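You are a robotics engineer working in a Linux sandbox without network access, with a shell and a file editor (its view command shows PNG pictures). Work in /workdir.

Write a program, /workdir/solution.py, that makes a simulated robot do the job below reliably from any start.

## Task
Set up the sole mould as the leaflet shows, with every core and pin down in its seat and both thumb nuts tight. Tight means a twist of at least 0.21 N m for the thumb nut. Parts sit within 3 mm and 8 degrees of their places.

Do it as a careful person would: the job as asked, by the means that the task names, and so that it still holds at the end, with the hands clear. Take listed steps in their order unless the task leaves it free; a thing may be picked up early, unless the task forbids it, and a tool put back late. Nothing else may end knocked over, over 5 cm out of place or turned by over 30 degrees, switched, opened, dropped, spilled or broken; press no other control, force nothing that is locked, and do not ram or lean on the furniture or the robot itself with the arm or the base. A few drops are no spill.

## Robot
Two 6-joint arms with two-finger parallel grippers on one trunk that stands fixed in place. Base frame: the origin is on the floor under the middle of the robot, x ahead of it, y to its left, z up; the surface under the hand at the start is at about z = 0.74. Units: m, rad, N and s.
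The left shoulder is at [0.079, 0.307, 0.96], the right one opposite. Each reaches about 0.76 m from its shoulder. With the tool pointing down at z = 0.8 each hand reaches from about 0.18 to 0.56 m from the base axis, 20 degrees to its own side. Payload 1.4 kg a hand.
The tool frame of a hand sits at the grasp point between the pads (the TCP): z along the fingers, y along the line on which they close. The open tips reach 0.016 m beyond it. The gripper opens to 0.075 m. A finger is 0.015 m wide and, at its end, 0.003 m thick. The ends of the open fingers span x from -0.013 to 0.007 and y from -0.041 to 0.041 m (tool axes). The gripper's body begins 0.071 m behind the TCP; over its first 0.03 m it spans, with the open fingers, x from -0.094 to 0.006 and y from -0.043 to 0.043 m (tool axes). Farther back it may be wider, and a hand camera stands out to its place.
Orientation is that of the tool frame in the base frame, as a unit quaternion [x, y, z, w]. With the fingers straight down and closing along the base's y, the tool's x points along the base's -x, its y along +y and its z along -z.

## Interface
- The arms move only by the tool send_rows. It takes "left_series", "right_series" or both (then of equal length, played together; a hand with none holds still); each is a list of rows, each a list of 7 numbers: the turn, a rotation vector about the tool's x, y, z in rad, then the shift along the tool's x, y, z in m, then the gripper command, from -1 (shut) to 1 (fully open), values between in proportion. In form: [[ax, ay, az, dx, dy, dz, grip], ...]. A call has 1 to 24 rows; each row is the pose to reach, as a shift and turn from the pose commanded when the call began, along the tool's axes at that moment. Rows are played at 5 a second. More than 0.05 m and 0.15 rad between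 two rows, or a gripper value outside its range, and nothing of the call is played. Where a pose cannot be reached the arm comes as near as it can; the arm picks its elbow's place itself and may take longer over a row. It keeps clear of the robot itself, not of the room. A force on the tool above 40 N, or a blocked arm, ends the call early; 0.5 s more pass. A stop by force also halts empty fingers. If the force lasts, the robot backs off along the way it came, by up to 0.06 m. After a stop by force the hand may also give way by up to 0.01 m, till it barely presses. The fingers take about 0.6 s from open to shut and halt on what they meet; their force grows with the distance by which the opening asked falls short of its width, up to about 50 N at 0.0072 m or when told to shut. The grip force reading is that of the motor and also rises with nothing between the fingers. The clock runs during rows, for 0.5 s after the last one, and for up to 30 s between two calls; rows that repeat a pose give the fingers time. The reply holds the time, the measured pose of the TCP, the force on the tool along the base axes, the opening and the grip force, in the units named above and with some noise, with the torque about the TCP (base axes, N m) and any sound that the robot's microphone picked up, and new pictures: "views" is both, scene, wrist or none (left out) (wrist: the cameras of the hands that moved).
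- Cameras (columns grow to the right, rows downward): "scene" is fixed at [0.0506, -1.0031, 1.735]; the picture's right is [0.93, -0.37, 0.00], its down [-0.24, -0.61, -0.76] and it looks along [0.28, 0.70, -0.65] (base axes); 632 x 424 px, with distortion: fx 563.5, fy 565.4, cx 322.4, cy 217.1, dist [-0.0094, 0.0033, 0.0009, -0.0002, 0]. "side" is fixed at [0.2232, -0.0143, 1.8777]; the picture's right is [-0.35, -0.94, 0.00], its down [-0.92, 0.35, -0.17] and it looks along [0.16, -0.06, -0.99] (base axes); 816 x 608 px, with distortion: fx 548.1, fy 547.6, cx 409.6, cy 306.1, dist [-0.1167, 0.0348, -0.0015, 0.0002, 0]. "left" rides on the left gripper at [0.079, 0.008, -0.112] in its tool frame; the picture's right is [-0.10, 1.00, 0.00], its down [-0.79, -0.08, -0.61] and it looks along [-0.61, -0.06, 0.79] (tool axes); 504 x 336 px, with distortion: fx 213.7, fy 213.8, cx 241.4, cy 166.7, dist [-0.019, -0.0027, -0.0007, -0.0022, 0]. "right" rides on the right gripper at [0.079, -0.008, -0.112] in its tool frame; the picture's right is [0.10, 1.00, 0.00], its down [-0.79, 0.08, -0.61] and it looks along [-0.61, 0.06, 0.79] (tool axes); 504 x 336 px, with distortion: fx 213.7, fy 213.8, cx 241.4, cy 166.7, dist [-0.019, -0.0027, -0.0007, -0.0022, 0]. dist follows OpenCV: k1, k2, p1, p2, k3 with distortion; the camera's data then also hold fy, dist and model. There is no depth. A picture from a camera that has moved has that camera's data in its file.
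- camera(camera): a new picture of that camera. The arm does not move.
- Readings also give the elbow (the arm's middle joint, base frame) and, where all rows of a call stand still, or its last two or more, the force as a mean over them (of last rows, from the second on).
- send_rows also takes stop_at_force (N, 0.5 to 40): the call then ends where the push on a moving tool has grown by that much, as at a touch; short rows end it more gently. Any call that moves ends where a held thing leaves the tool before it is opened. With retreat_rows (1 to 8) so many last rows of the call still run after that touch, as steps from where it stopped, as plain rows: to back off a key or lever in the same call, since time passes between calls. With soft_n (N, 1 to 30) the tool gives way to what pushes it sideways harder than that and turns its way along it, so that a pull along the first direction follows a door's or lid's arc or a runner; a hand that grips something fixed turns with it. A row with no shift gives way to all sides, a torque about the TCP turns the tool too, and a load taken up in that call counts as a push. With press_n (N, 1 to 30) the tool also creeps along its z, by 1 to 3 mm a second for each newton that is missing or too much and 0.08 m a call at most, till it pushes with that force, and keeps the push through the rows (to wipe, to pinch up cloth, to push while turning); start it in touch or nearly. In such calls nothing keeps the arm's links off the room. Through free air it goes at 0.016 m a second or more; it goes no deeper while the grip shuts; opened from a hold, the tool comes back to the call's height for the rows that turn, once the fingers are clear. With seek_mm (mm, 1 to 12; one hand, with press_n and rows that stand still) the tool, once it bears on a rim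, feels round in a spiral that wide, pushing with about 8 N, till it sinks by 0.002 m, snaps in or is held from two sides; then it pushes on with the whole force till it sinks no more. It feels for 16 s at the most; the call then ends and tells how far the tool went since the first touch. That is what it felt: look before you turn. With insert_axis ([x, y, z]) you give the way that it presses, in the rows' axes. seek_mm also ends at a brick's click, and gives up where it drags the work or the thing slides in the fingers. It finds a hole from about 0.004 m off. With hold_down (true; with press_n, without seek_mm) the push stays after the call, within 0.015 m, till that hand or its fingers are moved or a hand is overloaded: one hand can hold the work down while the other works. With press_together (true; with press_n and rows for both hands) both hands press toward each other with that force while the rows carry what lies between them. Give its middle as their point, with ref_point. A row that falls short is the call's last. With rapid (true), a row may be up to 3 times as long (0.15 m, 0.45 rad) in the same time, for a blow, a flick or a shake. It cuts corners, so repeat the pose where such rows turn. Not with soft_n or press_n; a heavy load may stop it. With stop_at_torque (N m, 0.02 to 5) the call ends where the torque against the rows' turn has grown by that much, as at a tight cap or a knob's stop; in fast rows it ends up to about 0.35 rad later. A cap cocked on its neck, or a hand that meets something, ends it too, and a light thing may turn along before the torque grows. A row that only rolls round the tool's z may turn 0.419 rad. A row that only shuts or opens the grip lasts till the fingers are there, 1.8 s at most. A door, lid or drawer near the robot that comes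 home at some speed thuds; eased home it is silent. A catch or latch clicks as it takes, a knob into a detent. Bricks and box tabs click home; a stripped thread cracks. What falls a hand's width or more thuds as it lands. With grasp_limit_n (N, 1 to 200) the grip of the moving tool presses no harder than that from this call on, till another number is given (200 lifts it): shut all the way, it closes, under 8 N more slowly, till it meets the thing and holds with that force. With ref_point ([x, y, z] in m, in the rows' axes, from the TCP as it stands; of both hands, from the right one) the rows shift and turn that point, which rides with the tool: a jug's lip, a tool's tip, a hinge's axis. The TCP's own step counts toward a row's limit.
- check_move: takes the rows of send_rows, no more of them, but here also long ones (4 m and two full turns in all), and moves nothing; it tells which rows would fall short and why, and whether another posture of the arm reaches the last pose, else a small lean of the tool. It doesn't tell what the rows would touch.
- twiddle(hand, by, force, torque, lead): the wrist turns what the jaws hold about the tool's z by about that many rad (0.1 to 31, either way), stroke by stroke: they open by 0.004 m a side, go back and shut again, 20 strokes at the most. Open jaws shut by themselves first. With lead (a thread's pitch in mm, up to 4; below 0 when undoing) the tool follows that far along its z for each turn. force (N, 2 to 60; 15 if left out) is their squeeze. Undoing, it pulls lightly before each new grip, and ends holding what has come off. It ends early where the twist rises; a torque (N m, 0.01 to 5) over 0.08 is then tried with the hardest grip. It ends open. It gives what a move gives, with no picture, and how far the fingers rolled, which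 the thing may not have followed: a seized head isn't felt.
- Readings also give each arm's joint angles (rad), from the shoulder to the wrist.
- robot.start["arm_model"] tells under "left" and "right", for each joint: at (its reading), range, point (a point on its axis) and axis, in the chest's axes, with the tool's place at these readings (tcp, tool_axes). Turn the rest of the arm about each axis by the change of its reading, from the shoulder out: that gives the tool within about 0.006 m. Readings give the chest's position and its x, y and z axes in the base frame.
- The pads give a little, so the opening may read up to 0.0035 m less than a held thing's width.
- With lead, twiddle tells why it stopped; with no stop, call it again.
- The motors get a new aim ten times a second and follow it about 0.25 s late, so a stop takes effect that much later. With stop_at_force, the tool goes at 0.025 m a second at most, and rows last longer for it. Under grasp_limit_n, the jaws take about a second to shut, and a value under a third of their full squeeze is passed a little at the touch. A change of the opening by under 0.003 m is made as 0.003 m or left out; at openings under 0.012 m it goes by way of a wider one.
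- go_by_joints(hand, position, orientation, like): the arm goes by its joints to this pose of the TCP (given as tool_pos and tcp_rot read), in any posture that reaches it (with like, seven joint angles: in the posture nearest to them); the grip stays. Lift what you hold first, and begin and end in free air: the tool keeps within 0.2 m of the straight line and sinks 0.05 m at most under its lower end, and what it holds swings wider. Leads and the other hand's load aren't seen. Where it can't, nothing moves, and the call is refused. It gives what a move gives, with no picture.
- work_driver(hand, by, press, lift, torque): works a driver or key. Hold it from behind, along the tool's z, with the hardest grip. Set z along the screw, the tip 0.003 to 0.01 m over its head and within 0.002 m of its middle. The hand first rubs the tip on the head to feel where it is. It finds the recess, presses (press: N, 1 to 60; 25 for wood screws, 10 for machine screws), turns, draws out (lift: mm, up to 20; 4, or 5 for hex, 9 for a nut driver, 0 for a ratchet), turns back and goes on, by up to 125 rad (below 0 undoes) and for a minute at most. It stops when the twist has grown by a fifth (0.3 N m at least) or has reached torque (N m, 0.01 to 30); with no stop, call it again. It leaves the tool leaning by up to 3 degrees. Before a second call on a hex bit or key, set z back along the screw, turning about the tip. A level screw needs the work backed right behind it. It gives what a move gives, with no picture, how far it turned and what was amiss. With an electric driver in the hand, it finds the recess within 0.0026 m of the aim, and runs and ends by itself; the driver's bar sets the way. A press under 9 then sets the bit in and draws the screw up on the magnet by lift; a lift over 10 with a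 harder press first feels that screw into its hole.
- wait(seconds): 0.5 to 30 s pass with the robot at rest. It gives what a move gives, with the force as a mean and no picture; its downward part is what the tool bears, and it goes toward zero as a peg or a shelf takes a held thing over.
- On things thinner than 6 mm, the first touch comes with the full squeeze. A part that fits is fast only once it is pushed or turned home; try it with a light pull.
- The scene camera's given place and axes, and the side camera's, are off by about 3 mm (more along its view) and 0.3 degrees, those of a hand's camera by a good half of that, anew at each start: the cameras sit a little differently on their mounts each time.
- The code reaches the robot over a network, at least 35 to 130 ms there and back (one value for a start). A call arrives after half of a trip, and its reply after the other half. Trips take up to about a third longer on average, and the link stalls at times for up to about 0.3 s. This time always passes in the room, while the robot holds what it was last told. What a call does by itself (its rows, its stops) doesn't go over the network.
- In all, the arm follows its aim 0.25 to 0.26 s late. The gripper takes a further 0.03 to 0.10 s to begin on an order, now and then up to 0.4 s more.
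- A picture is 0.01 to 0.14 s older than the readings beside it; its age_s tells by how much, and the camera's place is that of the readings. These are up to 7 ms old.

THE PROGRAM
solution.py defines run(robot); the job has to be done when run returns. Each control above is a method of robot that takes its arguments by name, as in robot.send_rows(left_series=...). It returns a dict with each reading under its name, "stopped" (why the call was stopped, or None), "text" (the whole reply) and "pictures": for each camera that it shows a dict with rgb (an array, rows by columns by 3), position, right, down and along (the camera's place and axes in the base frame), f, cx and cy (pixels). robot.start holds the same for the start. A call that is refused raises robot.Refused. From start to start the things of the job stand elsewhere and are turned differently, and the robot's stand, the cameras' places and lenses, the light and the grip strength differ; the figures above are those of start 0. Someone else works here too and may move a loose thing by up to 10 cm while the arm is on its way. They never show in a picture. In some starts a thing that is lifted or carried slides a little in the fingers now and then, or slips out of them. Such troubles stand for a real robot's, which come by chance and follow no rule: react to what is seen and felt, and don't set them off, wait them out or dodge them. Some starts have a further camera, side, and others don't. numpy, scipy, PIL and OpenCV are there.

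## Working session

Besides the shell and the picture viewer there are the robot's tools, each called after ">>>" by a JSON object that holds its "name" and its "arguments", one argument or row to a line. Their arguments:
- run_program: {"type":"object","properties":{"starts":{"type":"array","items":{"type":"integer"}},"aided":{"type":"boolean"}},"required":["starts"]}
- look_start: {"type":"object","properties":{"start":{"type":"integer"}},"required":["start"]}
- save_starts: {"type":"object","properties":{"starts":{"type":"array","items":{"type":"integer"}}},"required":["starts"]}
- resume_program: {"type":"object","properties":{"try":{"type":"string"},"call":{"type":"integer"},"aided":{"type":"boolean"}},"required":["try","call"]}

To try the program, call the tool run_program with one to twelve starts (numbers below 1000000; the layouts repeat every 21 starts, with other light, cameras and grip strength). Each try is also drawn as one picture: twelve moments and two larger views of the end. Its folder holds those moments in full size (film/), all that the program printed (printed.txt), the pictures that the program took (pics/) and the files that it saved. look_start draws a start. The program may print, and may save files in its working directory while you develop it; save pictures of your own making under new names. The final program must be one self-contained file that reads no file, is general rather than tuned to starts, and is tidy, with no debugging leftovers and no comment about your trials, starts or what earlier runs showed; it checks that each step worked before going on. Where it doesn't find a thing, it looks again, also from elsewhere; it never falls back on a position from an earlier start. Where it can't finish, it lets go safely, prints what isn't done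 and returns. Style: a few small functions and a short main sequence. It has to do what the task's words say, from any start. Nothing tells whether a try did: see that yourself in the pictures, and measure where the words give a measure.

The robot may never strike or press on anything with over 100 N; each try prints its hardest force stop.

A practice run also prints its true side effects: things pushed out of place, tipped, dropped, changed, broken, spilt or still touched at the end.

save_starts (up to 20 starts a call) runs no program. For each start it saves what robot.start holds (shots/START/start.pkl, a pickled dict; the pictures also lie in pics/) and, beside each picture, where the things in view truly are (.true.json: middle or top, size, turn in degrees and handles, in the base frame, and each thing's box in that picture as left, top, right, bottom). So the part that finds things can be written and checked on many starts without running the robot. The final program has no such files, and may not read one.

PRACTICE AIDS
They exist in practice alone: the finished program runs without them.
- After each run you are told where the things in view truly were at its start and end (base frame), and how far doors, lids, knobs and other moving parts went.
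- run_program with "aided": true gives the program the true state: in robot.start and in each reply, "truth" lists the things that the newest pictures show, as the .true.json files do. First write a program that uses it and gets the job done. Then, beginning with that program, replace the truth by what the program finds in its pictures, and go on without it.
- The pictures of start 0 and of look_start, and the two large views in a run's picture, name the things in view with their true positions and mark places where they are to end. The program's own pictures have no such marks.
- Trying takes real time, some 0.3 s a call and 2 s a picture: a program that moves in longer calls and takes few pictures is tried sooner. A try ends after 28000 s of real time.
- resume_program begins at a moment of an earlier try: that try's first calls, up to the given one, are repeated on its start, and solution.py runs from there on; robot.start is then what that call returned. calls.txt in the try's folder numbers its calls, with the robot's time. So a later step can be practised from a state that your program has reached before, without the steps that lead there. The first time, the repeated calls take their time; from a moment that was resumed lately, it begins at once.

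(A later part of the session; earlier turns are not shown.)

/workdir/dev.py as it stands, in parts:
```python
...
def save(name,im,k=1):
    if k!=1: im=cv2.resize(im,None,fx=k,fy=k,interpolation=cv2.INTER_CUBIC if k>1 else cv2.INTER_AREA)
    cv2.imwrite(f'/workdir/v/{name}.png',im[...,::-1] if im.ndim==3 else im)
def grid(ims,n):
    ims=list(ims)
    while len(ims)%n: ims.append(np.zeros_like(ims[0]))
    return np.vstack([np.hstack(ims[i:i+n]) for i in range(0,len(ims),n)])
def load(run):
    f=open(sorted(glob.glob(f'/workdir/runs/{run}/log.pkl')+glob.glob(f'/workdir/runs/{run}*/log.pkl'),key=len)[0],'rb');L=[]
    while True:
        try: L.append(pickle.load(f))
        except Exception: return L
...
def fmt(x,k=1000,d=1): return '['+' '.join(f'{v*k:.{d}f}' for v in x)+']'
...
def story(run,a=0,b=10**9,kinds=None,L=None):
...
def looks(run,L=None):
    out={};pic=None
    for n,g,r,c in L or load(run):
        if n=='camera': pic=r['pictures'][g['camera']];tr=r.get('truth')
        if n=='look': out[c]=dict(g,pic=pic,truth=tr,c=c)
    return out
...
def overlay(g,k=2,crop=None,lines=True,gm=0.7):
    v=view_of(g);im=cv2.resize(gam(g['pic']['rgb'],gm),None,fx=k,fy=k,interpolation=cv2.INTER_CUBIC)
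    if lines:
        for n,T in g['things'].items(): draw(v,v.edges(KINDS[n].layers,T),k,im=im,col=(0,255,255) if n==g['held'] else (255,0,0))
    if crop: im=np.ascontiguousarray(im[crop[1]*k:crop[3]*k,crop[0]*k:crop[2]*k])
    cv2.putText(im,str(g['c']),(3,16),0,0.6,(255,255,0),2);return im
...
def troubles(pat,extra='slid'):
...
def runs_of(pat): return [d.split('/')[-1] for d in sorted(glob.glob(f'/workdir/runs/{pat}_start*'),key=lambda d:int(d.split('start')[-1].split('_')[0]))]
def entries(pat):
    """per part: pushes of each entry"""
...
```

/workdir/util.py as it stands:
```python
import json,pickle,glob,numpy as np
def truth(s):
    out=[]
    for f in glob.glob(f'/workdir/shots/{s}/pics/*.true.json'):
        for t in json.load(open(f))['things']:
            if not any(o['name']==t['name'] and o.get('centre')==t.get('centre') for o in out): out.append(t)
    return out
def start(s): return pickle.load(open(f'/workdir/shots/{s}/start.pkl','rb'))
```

>>> {"name": "run_program", "arguments": {
  "starts": [0,1,3,4,7,8,9,11,13,14,15,16],
  "aided": true
}}

```text
start 0: the program ran to its end; ended at 1151 s after 747 calls; force stops 0; side effects: none; picture: runs/012_start0/film.png
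truly, at the start (base frame, m): heel core middle [0.394, 0.298, 0.75], turned -113.0 degrees; left toe core middle [0.573, 0.394, 0.749], turned -110.0 degrees; size stamp middle [0.51, -0.391, 0.761], turned -115.0 degrees; strap pin middle [0.55, -0.409, 0.761], turned -115.0 degrees; strap pin middle [0.533, -0.445, 0.761], turned -115.0 degrees; left mould ring middle [0.469, 0.168, 0.749], turned -100.0 degrees; heel core middle [0.461, 0.294, 0.75], turned -86.0 degrees; right toe core middle [0.563, 0.312, 0.749], turned -101.0 degrees; size stamp middle [0.493, -0.427, 0.761], turned -115.0 degrees; strap pin middle [0.586, -0.426, 0.761], turned -115.0 degrees; strap pin middle [0.569, -0.462, 0.761], turned -115.0 degrees; right mould ring middle [0.558, -0.253, 0.749], turned -97.0 degrees; sprue bush middle [0.616, -0.462, 0.76], turned -115.0 degrees; thumb nut middle [0.66, 0.232, 0.747], turned -95.0 degrees; thumb nut middle [0.783, 0.235, 0.747], turned -55.0 degrees; pin rack middle [0.558, -0.435, 0.75], turned -115.0 degrees
truly, at the end (base frame, m): heel core middle [0.525, -0.119, 0.776], turned -91.0 degrees; left toe core middle [0.632, 0.019, 0.775], turned -90.0 degrees; size stamp middle [0.561, 0.019, 0.773], turned -89.0 degrees; strap pin middle [0.587, -0.001, 0.773], turned -90.0 degrees; strap pin middle [0.587, 0.039, 0.773], turned -91.0 degrees; left mould ring middle [0.577, 0.02, 0.781], turned -90.0 degrees; heel core middle [0.525, 0.019, 0.776], turned -89.0 degrees; right toe core middle [0.632, -0.119, 0.775], turned -90.0 degrees; size stamp middle [0.561, -0.119, 0.773], turned -90.0 degrees; strap pin middle [0.587, -0.139, 0.773], turned -91.0 degrees; strap pin middle [0.587, -0.099, 0.773], turned -90.0 degrees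; right mould ring middle [0.578, -0.119, 0.781], turned -90.0 degrees; sprue bush middle [0.555, -0.05, 0.772], turned -88.0 degrees; thumb nut middle [0.477, 0.019, 0.791], turned -132.0 degrees; thumb nut middle [0.477, -0.119, 0.791], turned -120.0 degrees; pin rack middle [0.561, -0.434, 0.75], turned -115.0 degrees
The mould is set up.

start 1: the program ran to its end; ended at 1792 s after 1073 calls; force stops 0; side effects: none; picture: runs/012_start1/film.png
truly, at the start (base frame, m): heel core middle [0.395, 0.269, 0.75], turned -86.0 degrees; left toe core middle [0.56, 0.416, 0.749], turned -86.0 degrees; size stamp middle [0.413, -0.392, 0.761], turned -111.0 degrees; strap pin middle [0.454, -0.408, 0.761], turned -111.0 degrees; strap pin middle [0.44, -0.446, 0.761], turned -111.0 degrees; left mould ring middle [0.504, 0.158, 0.749], turned -101.0 degrees; heel core middle [0.476, 0.367, 0.75], turned -72.0 degrees; right toe core middle [0.566, 0.283, 0.749], turned -116.0 degrees; size stamp middle [0.399, -0.43, 0.761], turned -111.0 degrees; strap pin middle [0.492, -0.423, 0.761], turned -111.0 degrees; strap pin middle [0.477, -0.46, 0.761], turned -111.0 degrees; right mould ring middle [0.573, -0.268, 0.749], turned -104.0 degrees; sprue bush middle [0.523, -0.457, 0.76], turned -111.0 degrees; thumb nut middle [0.637, 0.282, 0.747], turned -100.0 degrees; thumb nut middle [0.79, 0.242, 0.747], turned -88.0 degrees; pin rack middle [0.464, -0.434, 0.75], turned -111.0 degrees
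truly, at the end (base frame, m): heel core middle [0.525, 0.019, 0.776], turned -90.0 degrees; left toe core middle [0.632, 0.019, 0.775], turned -91.0 degrees; size stamp middle [0.561, 0.019, 0.773], turned -90.0 degrees; strap pin middle [0.587, -0.001, 0.773], turned -93.0 degrees; strap pin middle [0.587, 0.039, 0.773], turned -92.0 degrees; left mould ring middle [0.576, 0.02, 0.781], turned -90.0 degrees; heel core middle [0.525, -0.119, 0.776], turned -91.0 degrees; right toe core middle [0.632, -0.119, 0.775], turned -91.0 degrees; size stamp middle [0.561, -0.119, 0.773], turned -90.0 degrees; strap pin middle [0.587, -0.139, 0.773], turned -90.0 degrees; strap pin middle [0.587, -0.099, 0.773], turned -90.0 degrees; right mould ring middle [0.578, -0.119, 0.781], turned -90.0 degrees; sprue bush middle [0.555, -0.05, 0.772], turned -92.0 degrees; thumb nut middle [0.477, 0.019, 0.791], turned -145.0 degrees; thumb nut middle [0.776, 0.241, 0.754], turned -78.0 degrees; pin rack middle [0.465, -0.433, 0.75], turned -113.0 degrees
Stopped at the right thumb nut: it is nowhere to be seen. Not done: right thumb nut.

start 3: the program ran to its end; ended at 1283 s after 863 calls; force stops 3, the hardest at 40 N; side effects: none; picture: runs/012_start3/film.png
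truly, at the start (base frame, m): heel core middle [0.497, 0.26, 0.75], turned -123.0 degrees; left toe core middle [0.556, 0.39, 0.749], turned -95.0 degrees; size stamp middle [0.415, -0.412, 0.761], turned -98.0 degrees; strap pin middle [0.459, -0.419, 0.761], turned -98.0 degrees; strap pin middle [0.453, -0.458, 0.761], turned -98.0 degrees; left mould ring middle [0.603, 0.145, 0.749], turned -82.0 degrees; heel core middle [0.374, 0.372, 0.75], turned -66.0 degrees; right toe core middle [0.581, 0.278, 0.749], turned -77.0 degrees; size stamp middle [0.41, -0.452, 0.761], turned -98.0 degrees; strap pin middle [0.498, -0.425, 0.761], turned -98.0 degrees; strap pin middle [0.493, -0.464, 0.761], turned -98.0 degrees; right mould ring middle [0.602, -0.271, 0.749], turned -107.0 degrees; sprue bush middle [0.537, -0.45, 0.76], turned -98.0 degrees; thumb nut middle [0.744, 0.285, 0.747], turned -113.0 degrees; thumb nut middle [0.76, 0.34, 0.747], turned -69.0 degrees; pin rack middle [0.474, -0.441, 0.75], turned -98.0 degrees
truly, at the end (base frame, m): heel core middle [0.525, 0.019, 0.776], turned -90.0 degrees; left toe core middle [0.632, 0.019, 0.775], turned -90.0 degrees; size stamp middle [0.561, 0.019, 0.773], turned -88.0 degrees; strap pin middle [0.587, -0.001, 0.773], turned -90.0 degrees; strap pin middle [0.587, 0.039, 0.773], turned -92.0 degrees; left mould ring middle [0.577, 0.019, 0.781], turned -90.0 degrees; heel core middle [0.524, -0.119, 0.776], turned -90.0 degrees; right toe core middle [0.632, -0.119, 0.775], turned -91.0 degrees; size stamp middle [0.561, -0.119, 0.773], turned -92.0 degrees; strap pin middle [0.587, -0.139, 0.773], turned -92.0 degrees; strap pin middle [0.587, -0.099, 0.773], turned -89.0 degrees; right mould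 ring middle [0.578, -0.119, 0.781], turned -90.0 degrees; sprue bush middle [0.555, -0.05, 0.772], turned -92.0 degrees; thumb nut middle [0.477, 0.019, 0.791], turned -83.0 degrees; thumb nut middle [0.477, -0.119, 0.791], turned 154.0 degrees; pin rack middle [0.474, -0.435, 0.75], turned -100.0 degrees
The mould is set up.

start 4: the program ran to its end; ended at 1124 s after 755 calls; force stops 0; side effects: none; picture: runs/012_start4/film.png
truly, at the start (base frame, m): heel core middle [0.493, 0.278, 0.75], turned -101.0 degrees; left toe core middle [0.571, 0.377, 0.749], turned -99.0 degrees; size stamp middle [0.471, -0.449, 0.761], turned -69.0 degrees; strap pin middle [0.512, -0.433, 0.761], turned -69.0 degrees; strap pin middle [0.527, -0.471, 0.761], turned -69.0 degrees; left mould ring middle [0.506, 0.169, 0.749], turned -98.0 degrees; heel core middle [0.387, 0.287, 0.75], turned -49.0 degrees; right toe core middle [0.575, 0.292, 0.749], turned -114.0 degrees; size stamp middle [0.485, -0.486, 0.761], turned -69.0 degrees; strap pin middle [0.55, -0.419, 0.761], turned -69.0 degrees; strap pin middle [0.564, -0.456, 0.761], turned -69.0 degrees; right mould ring middle [0.658, -0.293, 0.749], turned -85.0 degrees; sprue bush middle [0.596, -0.423, 0.76], turned -69.0 degrees; thumb nut middle [0.669, 0.255, 0.747], turned -81.0 degrees; thumb nut middle [0.67, 0.333, 0.747], turned -71.0 degrees; pin rack middle [0.536, -0.446, 0.75], turned -69.0 degrees
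truly, at the end (base frame, m): heel core middle [0.524, -0.119, 0.776], turned -91.0 degrees; left toe core middle [0.633, 0.019, 0.775], turned -90.0 degrees; size stamp middle [0.561, 0.019, 0.773], turned -90.0 degrees; strap pin middle [0.587, 0.039, 0.773], turned -90.0 degrees; strap pin middle [0.587, -0.001, 0.773], turned -90.0 degrees; left mould ring middle [0.577, 0.02, 0.781], turned -90.0 degrees; heel core middle [0.524, 0.019, 0.776], turned -90.0 degrees; right toe core middle [0.632, -0.119, 0.775], turned -90.0 degrees; size stamp middle [0.561, -0.119, 0.773], turned -90.0 degrees; strap pin middle [0.587, -0.099, 0.773], turned -89.0 degrees; strap pin middle [0.587, -0.139, 0.773], turned -89.0 degrees; right mould ring middle [0.577, -0.118, 0.781], turned -90.0 degrees; sprue bush middle [0.555, -0.05, 0.772], turned -28.0 degrees; thumb nut middle [0.477, 0.019, 0.791], turned -119.0 degrees; thumb nut middle [0.477, -0.119, 0.791], turned -163.0 degrees; pin rack middle [0.538, -0.449, 0.75], turned -69.0 degrees
The mould is set up.

start 7: the program ran to its end; ended at 1135 s after 739 calls; force stops 0; side effects: none; picture: runs/012_start7/film.png
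truly, at the start (base frame, m): heel core middle [0.398, 0.151, 0.75], turned -95.0 degrees; left toe core middle [0.555, 0.397, 0.749], turned -80.0 degrees; size stamp middle [0.495, -0.471, 0.761], turned -61.0 degrees; strap pin middle [0.533, -0.45, 0.761], turned -61.0 degrees; strap pin middle [0.553, -0.485, 0.761], turned -61.0 degrees; left mould ring middle [0.571, 0.147, 0.749], turned -93.0 degrees; heel core middle [0.418, 0.312, 0.75], turned -39.0 degrees; right toe core middle [0.559, 0.303, 0.749], turned -102.0 degrees; size stamp middle [0.514, -0.506, 0.761], turned -61.0 degrees; strap pin middle [0.568, -0.43, 0.761], turned -61.0 degrees; strap pin middle [0.588, -0.465, 0.761], turned -61.0 degrees; right mould ring middle [0.48, -0.3, 0.749], turned -95.0 degrees; sprue bush middle [0.615, -0.427, 0.76], turned -61.0 degrees; thumb nut middle [0.73, 0.307, 0.747], turned -91.0 degrees; thumb nut middle [0.678, 0.371, 0.747], turned -103.0 degrees; pin rack middle [0.559, -0.459, 0.75], turned -61.0 degrees
truly, at the end (base frame, m): heel core middle [0.524, -0.119, 0.776], turned -91.0 degrees; left toe core middle [0.633, 0.019, 0.776], turned -90.0 degrees; size stamp middle [0.561, 0.019, 0.773], turned -91.0 degrees; strap pin middle [0.587, 0.039, 0.773], turned 17.0 degrees; strap pin middle [0.587, -0.001, 0.773], turned -16.0 degrees; left mould ring middle [0.578, 0.019, 0.781], turned -90.0 degrees; heel core middle [0.525, 0.019, 0.776], turned -90.0 degrees; right toe core middle [0.633, -0.119, 0.775], turned -90.0 degrees; size stamp middle [0.561, -0.119, 0.773], turned -88.0 degrees; strap pin middle [0.587, -0.099, 0.773], turned -30.0 degrees; strap pin middle [0.587, -0.139, 0.773], turned -30.0 degrees; right mould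 ring middle [0.577, -0.118, 0.781], turned -90.0 degrees; sprue bush middle [0.555, -0.05, 0.772], turned -13.0 degrees; thumb nut middle [0.477, -0.119, 0.791], turned -152.0 degrees; thumb nut middle [0.477, 0.019, 0.791], turned 169.0 degrees; pin rack middle [0.559, -0.459, 0.75], turned -62.0 degrees
The mould is set up.

start 8: the program ran to its end; ended at 1103 s after 727 calls; force stops 0; side effects: none; picture: runs/012_start8/film.png
truly, at the start (base frame, m): heel core middle [0.357, 0.202, 0.75], turned -88.0 degrees; left toe core middle [0.598, 0.416, 0.749], turned -97.0 degrees; size stamp middle [0.487, -0.429, 0.761], turned -63.0 degrees; strap pin middle [0.526, -0.409, 0.761], turned -63.0 degrees; strap pin middle [0.544, -0.445, 0.761], turned -63.0 degrees; left mould ring middle [0.546, 0.158, 0.749], turned -91.0 degrees; heel core middle [0.477, 0.404, 0.75], turned -85.0 degrees; right toe core middle [0.576, 0.311, 0.749], turned -94.0 degrees; size stamp middle [0.505, -0.465, 0.761], turned -63.0 degrees; strap pin middle [0.562, -0.391, 0.761], turned -63.0 degrees; strap pin middle [0.58, -0.426, 0.761], turned -63.0 degrees; right mould ring middle [0.538, -0.273, 0.749], turned -90.0 degrees; sprue bush middle [0.608, -0.389, 0.76], turned -63.0 degrees; thumb nut middle [0.747, 0.301, 0.747], turned -76.0 degrees; thumb nut middle [0.696, 0.262, 0.747], turned -94.0 degrees; pin rack middle [0.551, -0.419, 0.75], turned -63.0 degrees
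truly, at the end (base frame, m): heel core middle [0.525, 0.019, 0.776], turned -90.0 degrees; left toe core middle [0.632, 0.019, 0.775], turned -90.0 degrees; size stamp middle [0.561, 0.019, 0.773], turned -89.0 degrees; strap pin middle [0.587, 0.039, 0.773], turned -90.0 degrees; strap pin middle [0.587, -0.001, 0.773], turned -15.0 degrees; left mould ring middle [0.577, 0.02, 0.781], turned -90.0 degrees; heel core middle [0.524, -0.119, 0.776], turned -89.0 degrees; right toe core middle [0.632, -0.119, 0.775], turned -90.0 degrees; size stamp middle [0.561, -0.119, 0.773], turned -88.0 degrees; strap pin middle [0.587, -0.099, 0.773], turned -90.0 degrees; strap pin middle [0.587, -0.139, 0.773], turned -30.0 degrees; right mould ring middle [0.577, -0.118, 0.781], turned -90.0 degrees; sprue bush middle [0.555, -0.05, 0.772], turned -27.0 degrees; thumb nut middle [0.477, -0.119, 0.791], turned -151.0 degrees; thumb nut middle [0.477, 0.019, 0.791], turned -132.0 degrees; pin rack middle [0.552, -0.42, 0.75], turned -63.0 degrees
The mould is set up.

start 9: the program ran to its end; ended at 1078 s after 690 calls; force stops 0; side effects: none; picture: runs/012_start9/film.png
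truly, at the start (base frame, m): heel core middle [0.394, 0.195, 0.75], turned -105.0 degrees; left toe core middle [0.564, 0.373, 0.749], turned -85.0 degrees; size stamp middle [0.48, -0.396, 0.761], turned -117.0 degrees; strap pin middle [0.519, -0.416, 0.761], turned -117.0 degrees; strap pin middle [0.501, -0.452, 0.761], turned -117.0 degrees; left mould ring middle [0.587, 0.167, 0.749], turned -80.0 degrees; heel core middle [0.36, 0.267, 0.75], turned -71.0 degrees; right toe core middle [0.577, 0.289, 0.749], turned -100.0 degrees; size stamp middle [0.462, -0.432, 0.761], turned -117.0 degrees; strap pin middle [0.555, -0.434, 0.761], turned -117.0 degrees; strap pin middle [0.537, -0.47, 0.761], turned -117.0 degrees; right mould ring middle [0.524, -0.296, 0.749], turned -94.0 degrees; sprue bush middle [0.584, -0.47, 0.76], turned -117.0 degrees; thumb nut middle [0.752, 0.255, 0.747], turned -67.0 degrees; thumb nut middle [0.703, 0.334, 0.747], turned -122.0 degrees; pin rack middle [0.526, -0.442, 0.75], turned -117.0 degrees
truly, at the end (base frame, m): heel core middle [0.524, -0.119, 0.776], turned -92.0 degrees; left toe core middle [0.632, 0.019, 0.775], turned -90.0 degrees; size stamp middle [0.561, 0.019, 0.773], turned -86.0 degrees; strap pin middle [0.587, -0.001, 0.773], turned -91.0 degrees; strap pin middle [0.587, 0.039, 0.773], turned -91.0 degrees; left mould ring middle [0.577, 0.02, 0.781], turned -90.0 degrees; heel core middle [0.524, 0.019, 0.776], turned -91.0 degrees; right toe core middle [0.633, -0.119, 0.775], turned -90.0 degrees; size stamp middle [0.561, -0.119, 0.773], turned -88.0 degrees; strap pin middle [0.587, -0.139, 0.773], turned -90.0 degrees; strap pin middle [0.587, -0.099, 0.773], turned -91.0 degrees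; right mould ring middle [0.577, -0.118, 0.781], turned -90.0 degrees; sprue bush middle [0.555, -0.05, 0.772], turned -91.0 degrees; thumb nut middle [0.477, -0.119, 0.791], turned -158.0 degrees; thumb nut middle [0.477, 0.019, 0.791], turned -161.0 degrees; pin rack middle [0.526, -0.441, 0.75], turned -118.0 degrees
The mould is set up.

start 11: the program ran to its end; ended at 1109 s after 740 calls; force stops 0; side effects: none; picture: runs/012_start11/film.png
truly, at the start (base frame, m): heel core middle [0.497, 0.294, 0.75], turned -102.0 degrees; left toe core middle [0.569, 0.419, 0.749], turned -84.0 degrees; size stamp middle [0.448, -0.415, 0.761], turned -112.0 degrees; strap pin middle [0.489, -0.431, 0.761], turned -112.0 degrees; strap pin middle [0.474, -0.468, 0.761], turned -112.0 degrees; left mould ring middle [0.54, 0.169, 0.749], turned -80.0 degrees; heel core middle [0.357, 0.253, 0.75], turned -52.0 degrees; right toe core middle [0.582, 0.29, 0.749], turned -97.0 degrees; size stamp middle [0.433, -0.452, 0.761], turned -112.0 degrees; strap pin middle [0.526, -0.446, 0.761], turned -112.0 degrees; strap pin middle [0.511, -0.483, 0.761], turned -112.0 degrees; right mould ring middle [0.619, -0.299, 0.749], turned -85.0 degrees; sprue bush middle [0.558, -0.48, 0.76], turned -112.0 degrees; thumb nut middle [0.728, 0.306, 0.747], turned -113.0 degrees; thumb nut middle [0.635, 0.385, 0.747], turned -117.0 degrees; pin rack middle [0.498, -0.456, 0.75], turned -112.0 degrees
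truly, at the end (base frame, m): heel core middle [0.525, -0.119, 0.776], turned -91.0 degrees; left toe core middle [0.632, 0.019, 0.775], turned -90.0 degrees; size stamp middle [0.561, 0.019, 0.773], turned -90.0 degrees; strap pin middle [0.587, -0.001, 0.773], turned -89.0 degrees; strap pin middle [0.587, 0.039, 0.773], turned -89.0 degrees; left mould ring middle [0.577, 0.02, 0.781], turned -90.0 degrees; heel core middle [0.524, 0.019, 0.776], turned -89.0 degrees; right toe core middle [0.632, -0.119, 0.775], turned -90.0 degrees; size stamp middle [0.561, -0.119, 0.773], turned -90.0 degrees; strap pin middle [0.587, -0.139, 0.773], turned -91.0 degrees; strap pin middle [0.587, -0.099, 0.773], turned -88.0 degrees; right mould ring middle [0.577, -0.119, 0.781], turned -90.0 degrees; sprue bush middle [0.555, -0.05, 0.772], turned -88.0 degrees; thumb nut middle [0.477, 0.019, 0.791], turned -117.0 degrees; thumb nut middle [0.477, -0.119, 0.791], turned 176.0 degrees; pin rack middle [0.499, -0.455, 0.75], turned -113.0 degrees
The mould is set up.

start 13: the program ran to its end; ended at 1676 s after 934 calls; force stops 0; side effects: none; picture: runs/012_start13/film.png
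truly, at the start (base frame, m): heel core middle [0.409, 0.25, 0.75], turned -98.0 degrees; left toe core middle [0.582, 0.392, 0.749], turned -69.0 degrees; size stamp middle [0.448, -0.43, 0.761], turned -68.0 degrees; strap pin middle [0.489, -0.413, 0.761], turned -68.0 degrees; strap pin middle [0.504, -0.45, 0.761], turned -68.0 degrees; left mould ring middle [0.571, 0.166, 0.749], turned -96.0 degrees; heel core middle [0.445, 0.32, 0.75], turned -58.0 degrees; right toe core middle [0.575, 0.29, 0.749], turned -72.0 degrees; size stamp middle [0.463, -0.467, 0.761], turned -68.0 degrees; strap pin middle [0.526, -0.398, 0.761], turned -68.0 degrees; strap pin middle [0.541, -0.435, 0.761], turned -68.0 degrees; right mould ring middle [0.578, -0.279, 0.749], turned -90.0 degrees; sprue bush middle [0.573, -0.401, 0.76], turned -68.0 degrees; thumb nut middle [0.655, 0.266, 0.747], turned -119.0 degrees; thumb nut middle [0.735, 0.316, 0.747], turned -70.0 degrees; pin rack middle [0.513, -0.425, 0.75], turned -68.0 degrees
truly, at the end (base frame, m): heel core middle [0.524, 0.019, 0.776], turned -90.0 degrees; left toe core middle [0.633, 0.019, 0.775], turned -91.0 degrees; size stamp middle [0.561, 0.019, 0.773], turned -91.0 degrees; strap pin middle [0.587, 0.039, 0.773], turned -92.0 degrees; strap pin middle [0.587, -0.001, 0.773], turned -89.0 degrees; left mould ring middle [0.571, 0.166, 0.749], turned -96.0 degrees; heel core middle [0.524, -0.119, 0.776], turned -90.0 degrees; right toe core middle [0.632, -0.119, 0.775], turned -90.0 degrees; size stamp middle [0.561, -0.119, 0.773], turned -87.0 degrees; strap pin middle [0.587, -0.099, 0.773], turned -86.0 degrees; strap pin middle [0.587, -0.139, 0.773], turned -89.0 degrees; right mould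 ring middle [0.578, -0.279, 0.749], turned -90.0 degrees; sprue bush middle [0.585, -0.413, 0.773], turned -137.0 degrees; thumb nut middle [0.655, 0.266, 0.747], turned -119.0 degrees; thumb nut middle [0.735, 0.316, 0.747], turned -70.0 degrees; pin rack middle [0.512, -0.422, 0.75], turned -68.0 degrees
Stopped at the sprue bush: it is nowhere to be seen. Not done: sprue bush, left ring, right ring, left thumb nut, right thumb nut.

start 14: the program ran to its end; ended at 1101 s after 722 calls; force stops 0; side effects: none; picture: runs/012_start14/film.png
truly, at the start (base frame, m): heel core middle [0.464, 0.275, 0.75], turned -86.0 degrees; left toe core middle [0.563, 0.401, 0.749], turned -94.0 degrees; size stamp middle [0.464, -0.416, 0.761], turned -94.0 degrees; strap pin middle [0.508, -0.419, 0.761], turned -94.0 degrees; strap pin middle [0.505, -0.459, 0.761], turned -94.0 degrees; left mould ring middle [0.554, 0.181, 0.749], turned -90.0 degrees; heel core middle [0.467, 0.405, 0.75], turned -77.0 degrees; right toe core middle [0.575, 0.284, 0.749], turned -103.0 degrees; size stamp middle [0.461, -0.456, 0.761], turned -94.0 degrees; strap pin middle [0.548, -0.422, 0.761], turned -94.0 degrees; strap pin middle [0.545, -0.462, 0.761], turned -94.0 degrees; right mould ring middle [0.467, -0.269, 0.749], turned -104.0 degrees; sprue bush middle [0.588, -0.445, 0.76], turned -94.0 degrees; thumb nut middle [0.773, 0.193, 0.747], turned -63.0 degrees; thumb nut middle [0.678, 0.317, 0.747], turned -111.0 degrees; pin rack middle [0.524, -0.44, 0.75], turned -94.0 degrees
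truly, at the end (base frame, m): heel core middle [0.524, -0.119, 0.776], turned -91.0 degrees; left toe core middle [0.632, 0.019, 0.775], turned -90.0 degrees; size stamp middle [0.561, 0.019, 0.773], turned -88.0 degrees; strap pin middle [0.587, -0.001, 0.773], turned -90.0 degrees; strap pin middle [0.587, 0.039, 0.773], turned -89.0 degrees; left mould ring middle [0.578, 0.019, 0.781], turned -90.0 degrees; heel core middle [0.525, 0.019, 0.776], turned -89.0 degrees; right toe core middle [0.633, -0.119, 0.776], turned -91.0 degrees; size stamp middle [0.561, -0.119, 0.773], turned -89.0 degrees; strap pin middle [0.587, -0.139, 0.773], turned -89.0 degrees; strap pin middle [0.587, -0.099, 0.773], turned -90.0 degrees; right mould ring middle [0.577, -0.118, 0.781], turned -90.0 degrees; sprue bush middle [0.555, -0.05, 0.772], turned -90.0 degrees; thumb nut middle [0.477, -0.119, 0.791], turned -131.0 degrees; thumb nut middle [0.477, 0.019, 0.791], turned -148.0 degrees; pin rack middle [0.524, -0.441, 0.75], turned -94.0 degrees
The mould is set up.

start 15: the program ran to its end; ended at 1120 s after 764 calls; force stops 0; side effects: none; picture: runs/012_start15/film.png
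truly, at the start (base frame, m): heel core middle [0.371, 0.172, 0.75], turned -116.0 degrees; left toe core middle [0.563, 0.408, 0.749], turned -68.0 degrees; size stamp middle [0.434, -0.385, 0.761], turned -118.0 degrees; strap pin middle [0.473, -0.406, 0.761], turned -118.0 degrees; strap pin middle [0.454, -0.441, 0.761], turned -118.0 degrees; left mould ring middle [0.546, 0.166, 0.749], turned -97.0 degrees; heel core middle [0.371, 0.265, 0.75], turned -104.0 degrees; right toe core middle [0.56, 0.281, 0.749], turned -107.0 degrees; size stamp middle [0.416, -0.42, 0.761], turned -118.0 degrees; strap pin middle [0.508, -0.425, 0.761], turned -118.0 degrees; strap pin middle [0.49, -0.46, 0.761], turned -118.0 degrees; right mould ring middle [0.501, -0.266, 0.749], turned -102.0 degrees; sprue bush middle [0.536, -0.462, 0.76], turned -118.0 degrees; thumb nut middle [0.714, 0.278, 0.747], turned -123.0 degrees; thumb nut middle [0.745, 0.353, 0.747], turned -63.0 degrees; pin rack middle [0.48, -0.432, 0.75], turned -118.0 degrees
truly, at the end (base frame, m): heel core middle [0.525, -0.119, 0.776], turned -91.0 degrees; left toe core middle [0.632, 0.019, 0.775], turned -90.0 degrees; size stamp middle [0.561, 0.019, 0.773], turned -91.0 degrees; strap pin middle [0.587, -0.001, 0.773], turned -89.0 degrees; strap pin middle [0.587, 0.039, 0.773], turned -90.0 degrees; left mould ring middle [0.577, 0.02, 0.781], turned -90.0 degrees; heel core middle [0.524, 0.019, 0.776], turned -90.0 degrees; right toe core middle [0.632, -0.119, 0.775], turned -90.0 degrees; size stamp middle [0.561, -0.119, 0.773], turned -90.0 degrees; strap pin middle [0.587, -0.139, 0.773], turned -90.0 degrees; strap pin middle [0.587, -0.099, 0.773], turned -90.0 degrees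; right mould ring middle [0.577, -0.118, 0.781], turned -90.0 degrees; sprue bush middle [0.555, -0.05, 0.772], turned -92.0 degrees; thumb nut middle [0.477, 0.019, 0.791], turned -161.0 degrees; thumb nut middle [0.477, -0.119, 0.791], turned -131.0 degrees; pin rack middle [0.481, -0.431, 0.75], turned -119.0 degrees
The mould is set up.

start 16: the program ran to its end; ended at 1081 s after 720 calls; force stops 0; side effects: none; picture: runs/012_start16/film.png
truly, at the start (base frame, m): heel core middle [0.408, 0.303, 0.75], turned -92.0 degrees; left toe core middle [0.588, 0.384, 0.749], turned -80.0 degrees; size stamp middle [0.412, -0.417, 0.761], turned -73.0 degrees; strap pin middle [0.454, -0.404, 0.761], turned -73.0 degrees; strap pin middle [0.466, -0.443, 0.761], turned -73.0 degrees; left mould ring middle [0.572, 0.161, 0.749], turned -78.0 degrees; heel core middle [0.484, 0.306, 0.75], turned -64.0 degrees; right toe core middle [0.564, 0.287, 0.749], turned -102.0 degrees; size stamp middle [0.423, -0.455, 0.761], turned -73.0 degrees; strap pin middle [0.492, -0.393, 0.761], turned -73.0 degrees; strap pin middle [0.504, -0.431, 0.761], turned -73.0 degrees; right mould ring middle [0.547, -0.27, 0.749], turned -80.0 degrees; sprue bush middle [0.538, -0.399, 0.76], turned -73.0 degrees; thumb nut middle [0.729, 0.248, 0.747], turned -88.0 degrees; thumb nut middle [0.74, 0.32, 0.747], turned -99.0 degrees; pin rack middle [0.477, -0.418, 0.75], turned -73.0 degrees
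truly, at the end (base frame, m): heel core middle [0.525, 0.019, 0.776], turned -90.0 degrees; left toe core middle [0.632, 0.019, 0.775], turned -89.0 degrees; size stamp middle [0.561, 0.019, 0.773], turned -91.0 degrees; strap pin middle [0.587, 0.039, 0.773], turned -90.0 degrees; strap pin middle [0.587, -0.001, 0.773], turned -91.0 degrees; left mould ring middle [0.577, 0.02, 0.781], turned -90.0 degrees; heel core middle [0.524, -0.119, 0.776], turned -90.0 degrees; right toe core middle [0.633, -0.119, 0.775], turned -90.0 degrees; size stamp middle [0.561, -0.119, 0.773], turned -89.0 degrees; strap pin middle [0.587, -0.099, 0.773], turned -89.0 degrees; strap pin middle [0.587, -0.139, 0.773], turned -91.0 degrees; right mould ring middle [0.577, -0.118, 0.781], turned -90.0 degrees; sprue bush middle [0.555, -0.05, 0.772], turned -93.0 degrees; thumb nut middle [0.477, 0.019, 0.791], turned -127.0 degrees; thumb nut middle [0.477, -0.119, 0.791], turned 167.0 degrees; pin rack middle [0.481, -0.422, 0.75], turned -72.0 degrees
The mould is set up.
```

```bash
cd /workdir; python3 - <<'E'
exec(open('dev.py').read())
troubles('012');entries('012')
for run in runs_of('012'):
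    L=load(run);o=[]
    for n,g,r,c in L:
        if n=='drag': o.append(f"| {c} lean {g['lean']:.0f}")
        if n=='hook': o.append(f"{fmt(g['error'][:3],1000,0)}{g['elbow']:.2f}")
    if o: print(run,*o)
E
```

```text
012_start0
012_start1 | 388 left ring: the held thing left the tool | 676 nut: it is nowhere to be seen 712 748 784 820 856 892 928 964 1000 1036 1072
012_start3 | 106 SLID heel 0.00>0.70 [-0 -0 -9 2 5 -3] | 142 left toe: the arm was blocked; the com 145 | 223 SLID right toe 0.00>0.60 [0 -0 -5 -25 32 10] | 223 right toe: it has shifted in the finger | 225 SLID right toe 0.00>0.71 [-0 0 -2 7 25 9] | 521 nut: the force on the tool passed | 524 nut: it is not where it was | 545 nut: the force on the tool passed 674
012_start4
012_start7
012_start8
012_start9 | 167 stamp: the held thing left the tool
012_start11 | 590 nut: it doesn't go into its seat
012_start13 | 359 bush: the held thing left the tool | 405 bush: it is nowhere to be seen 449 493 537 581 625 669 713 757 801 845 889 933
012_start14
012_start15
012_start16 | 300 strap: it doesn't sit in its seat
012_start0  he:(2)p he: he:(5)p to:(1)p to: to:(3)p st:(3)p st:(1)p st:(2)p st:(1)p st:(1)p st:(2)p bu:(2)p ri:(3)p ri:(2)p nu:(3)p nu:(2)p 747
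012_start1  he:(2)p he: he:(2)p to:(5)p to: to:(6)p st:(1)p st:(2)p st:(14)p st:(5)p st:(1)p st:(3)p bu:(2)p ri: ri:(2)p ri:(2)p nu:(3)p 1073
012_start3  he:(2)p he: he:(4)p(2)p to:(2)p to:(10)p to: to: to:(3)pp st:(5)p st:(2)p st:(2)p st:(3)p st:(3)p st:(4)p bu:(4)p ri:(3)p ri:(4)p nu:(3)p nu:(1)p 863
012_start4  he:(4)p he: he:(2)p to:(6)p to: to:(5)p st:(4)p st:(5)p st:(2)p st:(2)p st:(3)p st:(4)p bu:(4)p ri:(3)p ri:(4)p nu:(2)p nu:(2)p 755
012_start7  he:(4)p he:(2)p to:(2)p to: to:(3)p st:(4)p st:(2)p st:(4)p st:(2)p st:(2)p st:(2)p bu:(2)p ri:(2)p ri:(4)p nu:(2)p nu:(3)p(3)p 739
012_start8  he:(2)p he: he:(3)p to:(11)p to: to:(6)pp st:(2)p st:(2)p st:(2)p st:(3)p st:(1)p st:(2)p bu:(3)p ri:(5)p ri:(6)p nu:(3)p nu:(5)p 727
012_start9  he:(2)p he:(2)p to:(2)p to: to:(5)p st: st:(1)p st:(2)p st:(2)p st:(2)p st:(2)p st:(1)p bu:(2)p ri:(2)p ri:(2)p nu:(2)p nu:(2)p 690
012_start11  he:(2)p he: he:(4)p to:(4)pp to: to:(8)p st:(2)p st:(4)p st:(3)p st:(2)p st:(3)p st:(2)p bu:(3)p ri:(3)p ri:(1)p nu:(1)p nu:(2)p(2)p(1)p nu:(5)p(2)p 740
012_start13  he:(2)p he: he:(3)p(2)p(3)p to:(4)p to: to:(3)p st:(3)p st:(3)p st:(2)p st:(4)p st:(2)p st:(5)p bu: 934
012_start14  he:(2)p he: he:(2)p to:(7)p to: to:(6)p st:(3)p st:(5)p st:(2)p st:(2)p st:(1)p st:(3)p bu:(2)p ri:(3)p ri:(2)p nu:(1)p nu:(2)pp 722
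012_start15  he:(4)p he:(2)p to:(7)p to: to:(3)p st:(2)p st:(2)p st:(3)p st:(7)p st:(5)p st:(1)p bu:(2)p ri:(4)p ri:(4)p nu:(2)p nu:(2)p(1)p(2)p 764
012_start16  he:(1)p he: he:(3)p to:(5)p to: to:(4)p st:(2)p st:(3)p st:(2)p st:(6)p st:(4)p st:(5)p bu:(2)p ri:(4)p ri:(2)p nu:(2)p nu:(4)p 720
012_start0 | 569 lean 62 [-0 -1 2]-0.80 [-3 -1 -4]-0.84 [-3 5 -6]0.11
012_start1 | 621 lean 66 [29 -1 51]-1.20 [18 0 0]-1.16 [-6 9 -36]0.09 | 631 lean 66 [13 -4 -14]-1.28 [20 -3 5]-1.22 [-8 8 -46]0.10
012_start3 | 521 lean 50 | 528 lean 66 [-0 -1 1]-0.88 [-1 -1 -1]-0.93 [-4 4 -7]0.19 | 719 lean 50 [1 -1 3]-0.82 [-0 -1 2]-0.82 [-1 -1 -0]0.02
012_start7 | 579 lean 50 [0 0 2]-0.55 [-1 -0 -2]-0.56 [1 5 -0]-0.01
012_start8 | 575 lean 50 [3 -3 5]-0.70 [-0 -1 1]-0.72 [-0 -1 1]0.00
012_start9 | 544 lean 50 [-1 2 1]-0.83 [-1 1 -0]-0.84 [2 -1 1]-0.04
012_start11 | 406 lean 50 [1 -1 6]-0.56 [0 -0 2]-0.57 [-0 1 0]-0.03
012_start14 | 567 lean 58 [2 -2 4]-0.81 [-1 -0 -2]-0.86 [-1 3 -4]0.11
012_start15 | 583 lean 50 [4 -0 6]-0.70 [1 -0 -0]-0.71 [-2 4 -1]-0.02
012_start16 | 412 lean 50 [1 -2 3]-0.62 [-1 -2 1]-0.63 [0 -1 1]-0.04 | 553 lean 50 [2 -2 5]-0.70 [-0 -1 1]-0.72 [-1 -1 1]-0.04
```

```bash
cd /workdir; python3 - <<'E'
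exec(open('dev.py').read())
L=load('012_start3')
story(0,139,149,'plan state trouble',L);print()
story(0,518,524,'plan state trouble drag',L);print()
story(0,536,547,'plan state trouble trim',L);print()
story(0,670,676,'plan state trouble trim twist stroke',L)
for n,g,r,c in L:
    if r and c in (142,145,521,545,674): print(c,r['text'][:700].replace('\n',' | '),'\n')
E
```

```text
140 STOPPED stopped in row 9 (left hand): the arm was blocked; the commanded pose is now the measured one
140 state l [625.7 14.9 816.9] q [-447 1098 -673 339 -145 139] lag [2 -58 -9 12 -5 0] 60.7
141 state l [621.3 16.9 815.4] q [-448 1098 -662 355 -145 140] lag [1 36 13 44 4 -1] 60.7
142 state r [294.0 -419.9 933.2] q [-395 149 291 1127 -5 -399] lag [1 9 -3 2 0 -1] 46.5
142 trouble thing=left toe core text=stopped in row 9 (left hand): the arm was blocked; the commanded pose is now the measured one
143 STOPPED stopped in row 6 (left hand): the arm was blocked; the commanded pose is now the measured one
143 state l [621.5 17.3 847.3] q [-448 1070 -752 471 -145 139] lag [-1 -46 -8 12 -1 1] 60.7
144 state l [617.6 18.5 844.8] q [-448 1072 -742 483 -145 140] lag [1 33 14 46 4 -2] 60.7
145 state r [293.8 -420.2 933.5] q [-396 147 292 1127 -5 -400] lag [1 6 3 1 -0 1] 46.5
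145 trouble thing=left toe core text=stopped in row 6 (left hand): the arm was blocked; the commanded pose is now the measured one
146 state l [544.4 393.7 849.2] q [331 630 5 430 -599 920] lag [7 -37 22 -10 -22 14] 60.7
148 state l [543.8 393.3 780.9] q [325 763 85 227 -598 922] lag [-2 37 21 -20 -7 3] 60.7
149 state l [545.4 396.0 766.4] q [332 800 89 181 -599 922] lag [0 35 26 -15 -7 1] 60.7

519 STOPPED stopped in row 4 (left hand): the force on the tool passed its limit at 40 N (the readings are from after the stop); the commanded pose is now the measured one
519 state l [730.4 287.9 757.6] q [-30 1326 -830 171 61 -75] lag [-0 -1 3 -11 -3 -0] 47.2
520 state l [730.9 287.3 758.4] q [-30 1326 -830 171 61 -75] lag [0 5 4 1 -0 0] 47.2
521 state r [294.5 -419.4 933.3] q [-400 150 284 1131 2 -398] lag [-0 5 -0 4 1 1] 24.1
521 trouble thing=right thumb nut text=stopped in row 4 (left hand): the force on the tool passed its limit at 40 N (the readings are from after the stop); the commanded pose is now the measured one
521 drag lean=50 pull=[-75.2 21.6 -0.0]
522 state l [729.6 286.2 839.1] q [-33 1202 -917 379 61 -77] lag [0 -37 -22 22 2 -0] 26.7
523 state l [746.1 284.4 828.4] q [-49 1090 -494 40 -170 1696] lag [-7 -50 14 -30 -19 16] 26.7
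524 trouble thing=right thumb nut text=it is not where it was

536 state l [680.1 323.3 841.8] q [43 855 258 -789 -284 1684] lag [-4 -36 22 22 6 -2] 0.0
537 state l [552.1 338.4 869.1] q [78 948 -721 1091 -18 79] lag [8 30 -8 22 17 -17] 74.9
538 plan right thumb nut left lean 34 head 255 cost 2.1 True
539 state l [675.4 325.6 839.3] q [36 1124 -856 620 19 -38] lag [-4 36 -20 -23 15 -13] 47.9
541 state l [670.8 327.8 782.6] q [43 1162 -707 447 14 -35] lag [4 42 -10 -15 -13 -0] 47.9
543 STOPPED stopped in row 5 (left hand): the force on the tool passed its limit at 40 N (the readings are from after the stop); the commanded pose is now the measured one
543 state l [674.2 326.0 760.1] q [40 1212 -710 396 16 -37] lag [1 33 29 -41 -0 -2] 47.9
544 state l [673.2 326.2 758.9] q [40 1206 -697 389 16 -37] lag [0 11 -8 9 -0 -0] 47.9
545 state r [294.9 -420.2 934.0] q [-401 150 281 1131 1 -398] lag [1 4 7 0 1 -0] 24.1
545 trouble thing=right thumb nut text=stopped in row 5 (left hand): the force on the tool passed its limit at 40 N (the readings are from after the stop); the commanded pose is now the measured one
545 plan right thumb nut left lean 34 head 255 cost 2.1 True
546 state l [677.2 325.3 854.6] q [38 1096 -864 634 15 -36] lag [1 -17 -10 19 2 -3] 47.9
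547 state l [675.4 327.1 839.6] q [43 1120 -846 614 16 -37] lag [5 39 13 -19 -5 -2] 47.9

670 state l [475.5 15.6 810.4] q [-606 999 -587 1059 229 -1627] lag [-1 0 20 -6 2 1] 42.6
671 trim error=[-5.7 3.9 -7.6 4.9 20.1 9.2]
672 STOPPED stopped in row 4 (left hand): the force on the tool passed its limit at 40 N (the readings are from after the stop); the commanded pose is now the measured one
672 state l [471.8 19.0 803.5] q [-606 994 -549 1040 227 -1637] lag [-3 5 -25 17 4 5] 42.6
673 state l [472.4 17.9 804.0] q [-606 996 -554 1040 228 -1637] lag [0 3 9 1 -1 -0] 42.6
674 state r [294.4 -419.9 933.5] q [-402 150 283 1131 2 -398] lag [1 5 2 1 -1 0] 24.1
674 trouble thing=right thumb nut text=stopped in row 4 (left hand): the force on the tool passed its limit at 40 N (the readings are from after the stop); the commanded pose is now the measured one
675 state l [474.6 17.2 839.5] q [-605 969 -657 1161 228 -1638] lag [-1 -37 -9 20 -0 1] 42.6
676 state l [471.0 18.3 837.9] q [-607 972 -655 1173 225 -1637] lag [-2 -32 29 18 -18 5] 42.6
142 time_s: 222.5 | left_tool_pos: [0.6277, 0.0071, 0.8296] | left_tcp_rot: [0.293, 0.876, -0.124, 0.362] | left_ft_force: [-2.2, 1.1, -2.9] | left_moment: [-0.07, -0.09, -0.01] | left_grip_width: 0.0607 | left_grasp_force: 50.2 | left_joint angles: [0.449, 1.098, 0.0, 0.909, 0.361, 1.426, -0.14] | left_elbow: [0.29, 0.1899, 1.0801] | right_tool_pos: [0.2992, -0.4191, 0.9307] | right_tcp_rot: [-0.002, 1.0, -0.003, 0.001] | right_ft_force: [-2.2, 0.7, -1.3] | right_moment: [-0.02, 0.01, 0.0] | right_grip_width: 0.0465 | right_grasp_force: 0.0 | right_joint angles: [-0.394, 0.148, 0.0, 1.862, 1.127, 1.576, -0.4] | right_elbow: [0.115, -0.3229, 1.2209] | chest position: [0.0001, -0.0, 0.9599] | chest axes: [[1.0, 0.0, -0.0001], [0.0, 

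145 time_s: 226.4 | left_tool_pos: [0.6251, 0.0082, 0.8593] | left_tcp_rot: [0.294, 0.879, -0.123, 0.354] | left_ft_force: [1.5, -0.3, -2.8] | left_moment: [-0.09, -0.05, -0.02] | left_grip_width: 0.0607 | left_grasp_force: 49.8 | left_joint angles: [0.449, 1.072, 0.0, 0.831, 0.483, 1.426, -0.14] | left_elbow: [0.2868, 0.1909, 1.0858] | right_tool_pos: [0.2992, -0.4193, 0.9308] | right_tcp_rot: [-0.002, 1.0, -0.003, 0.001] | right_ft_force: [-0.2, -0.1, 0.4] | right_moment: [-0.03, 0.02, -0.01] | right_grip_width: 0.0465 | right_grasp_force: 0.2 | right_joint angles: [-0.396, 0.148, 0.0, 1.862, 1.127, 1.576, -0.4] | right_elbow: [0.1138, -0.323, 1.2211] | chest position: [0.0001, -0.0, 0.9599] | chest axes: [[1.0, 0.0, -0.0001], [ 

521 time_s: 732.2 | left_tool_pos: [0.7418, 0.2861, 0.7773] | left_tcp_rot: [-0.034, 0.899, 0.005, 0.438] | left_ft_force: [-0.4, -0.3, -0.4] | left_moment: [0.03, 0.0, 0.0] | left_grip_width: 0.0472 | left_grasp_force: 0.1 | left_joint angles: [0.03, 1.326, 0.0, 0.74, 0.171, 1.632, 0.075] | left_elbow: [0.3358, 0.2921, 1.0241] | right_tool_pos: [0.3001, -0.4199, 0.9319] | right_tcp_rot: [0.001, 1.0, 0.0, 0.004] | right_ft_force: [-0.7, 1.0, -1.0] | right_moment: [-0.01, -0.04, 0.03] | right_grip_width: 0.0241 | right_grasp_force: 0.2 | right_joint angles: [-0.4, 0.15, 0.0, 1.855, 1.131, 1.569, -0.398] | right_elbow: [0.1151, -0.323, 1.2209] | chest position: [-0.0, -0.0, 0.9599] | chest axes: [[1.0, 0.0, 0.0], [0.0, 1.0, 0.0], [0 

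545 time_s: 773.3 | left_tool_pos: [0.6848, 0.3262, 0.7719] | left_tcp_rot: [-0.039, 0.943, 0.008, 0.331] | left_ft_force: [-2.1, -0.3, -0.1] | left_moment: [-0.02, -0.01, -0.01] | left_grip_width: 0.0479 | left_grasp_force: 0.1 | left_joint angles: [-0.04, 1.206, 0.0, 0.873, 0.389, 1.587, 0.037] | left_elbow: [0.326, 0.311, 1.0542] | right_tool_pos: [0.3006, -0.4205, 0.9326] | right_tcp_rot: [0.002, 1.0, -0.001, 0.004] | right_ft_force: [0.3, -0.3, -0.6] | right_moment: [0.0, -0.01, 0.0] | right_grip_width: 0.0241 | right_grasp_force: 0.0 | right_joint angles: [-0.401, 0.15, 0.0, 1.852, 1.131, 1.569, -0.398] | right_elbow: [0.1151, -0.323, 1.2209] | chest position: [-0.0, -0.0, 0.9599] | chest axes: [[1.0, 0.0, 0.0], [0.0, 1.0, 0 

674 time_s: 959.3 | left_tool_pos: [0.4791, 0.0033, 0.8086] | left_tcp_rot: [-0.494, 0.861, 0.009, 0.121] | left_ft_force: [2.1, -1.3, 0.1] | left_moment: [0.0, 0.0, -0.01] | left_grip_width: 0.0426 | left_grasp_force: 0.1 | left_joint angles: [0.606, 0.997, 0.0, 1.018, 1.04, 1.799, 1.637] | left_elbow: [0.258, 0.1621, 1.1042] | right_tool_pos: [0.3, -0.4204, 0.9321] | right_tcp_rot: [0.002, 1.0, 0.0, 0.004] | right_ft_force: [0.2, -0.5, 0.3] | right_moment: [-0.03, -0.01, -0.01] | right_grip_width: 0.0241 | right_grasp_force: 0.0 | right_joint angles: [-0.401, 0.15, 0.0, 1.854, 1.131, 1.569, -0.398] | right_elbow: [0.1151, -0.323, 1.2209] | chest position: [-0.0, -0.0, 0.9599] | chest axes: [[1.0, 0.0, 0.0], [0.0, 1.0, 0.0], [0.0 
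```

```bash
cd /workdir; python3 - <<'E'
exec(open('dev.py').read())
L=load('012_start1')
story(0,620,641,'plan state trouble hook',L)
LK=looks(0,L);ims=[overlay(g,1,lines=False) for c,g in LK.items() if 620<c<646]
for c,g in LK.items():
    if 620<c<646: print(c,[(o['centre'],o['tilt']) for o in g['truth'] if 'nut' in o['name'] and o['centre'][0]>0.5])
L=load('012_start13');LK=looks(0,L);ims+=[overlay(g,1,lines=False) for c,g in LK.items() if 358<c<364]
print([o for o in LK[361]['truth'] if 'bush' in o['name']])
save('a',grid(ims,3))
E
```

```text
620 state l [476.7 23.7 838.2] q [-569 1112 -896 1398 231 -1497] lag [-1 -28 2 21 0 4] 43.2
622 state l [795.2 236.7 847.8] q [-100 1418 -927 -10 -196 1674] lag [8 49 -19 -7 -18 15] 0.0
624 state l [782.5 238.0 770.4] q [-101 1548 -922 -103 -196 1682] lag [3 28 -18 -12 -1 11] 0.0
626 state l [778.6 238.0 720.3] q [-99 1758 -1199 3 -195 1681] lag [9 -45 49 -41 -7 -7] 0.0
626 hook error=[28.8 -1.1 50.5 -10.8 -68.5 2.5] elbow=-1.2
627 state l [789.8 236.5 756.4] q [-102 1695 -1156 -44 -195 1676] lag [2 -41 53 -3 -4 -12] 0.0
627 hook error=[17.6 0.4 0.4 0.3 -1.8 1.3] elbow=-1.16
628 state l [680.4 274.6 792.7] q [-34 1129 94 -808 -286 1727] lag [14 19 -10 126 7 -11] 0.0
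628 hook error=[-5.6 9.1 -35.9 -2.0 111.0 37.7] elbow=0.0943
629 state l [673.1 274.8 831.6] q [-36 979 174 -716 -292 1731] lag [-4 -34 -10 20 2 -1] 0.0
630 state l [564.9 300.0 862.5] q [-3 988 -738 1110 1 -4] lag [3 -29 -27 24 19 -18] 75.0
632 state l [796.6 241.5 849.2] q [-99 1426 -948 -5 -195 1681] lag [-8 34 16 -22 -18 11] 0.0
634 state l [783.0 243.0 771.8] q [-98 1540 -908 -112 -193 1676] lag [-5 34 5 -23 3 -9] 0.0
636 state l [799.5 240.8 784.7] q [-99 1712 -1276 24 -195 1679] lag [-5 -98 164 -76 -6 5] 0.0
636 hook error=[12.8 -3.7 -13.9 1.5 31.4 -3.1] elbow=-1.28
637 state l [792.2 240.3 751.6] q [-100 1752 -1218 -73 -195 1677] lag [-5 4 54 75 1 -12] 0.0
637 hook error=[20.1 -3.2 5.2 2.8 34.5 -1.3] elbow=-1.22
638 state l [683.5 277.2 803.2] q [-34 1123 95 -839 -272 1717] lag [15 26 -9 155 -7 -2] 0.0
638 hook error=[-8.3 8.0 -46.4 1.8 144.5 21.2] elbow=0.0952
639 state l [676.4 277.1 831.4] q [-36 1006 166 -773 -277 1727] lag [-5 -36 -10 24 9 -9] 0.0
640 state l [569.8 298.5 882.8] q [-3 963 -767 1126 -0 -9] lag [7 -34 -3 10 19 -9] 74.6
621 [([0.79, 0.242, 0.747], 0)]
623 [([0.79, 0.242, 0.747], 0)]
625 [([0.79, 0.242, 0.747], 0)]
631 [([0.793, 0.243, 0.747], 0)]
633 [([0.793, 0.243, 0.747], 0)]
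635 [([0.793, 0.243, 0.747], 0)]
641 [([0.776, 0.241, 0.754], 90)]
645 [([0.776, 0.241, 0.754], 90)]
[{'name': 'sprue bush', 'centre': [0.585, -0.413, 0.773], 'size': [0.026, 0.026, 0.028], 'yaw': -137.0, 'tilt': 90, 'foot_top_z': [0.759, 0.787]}]
```

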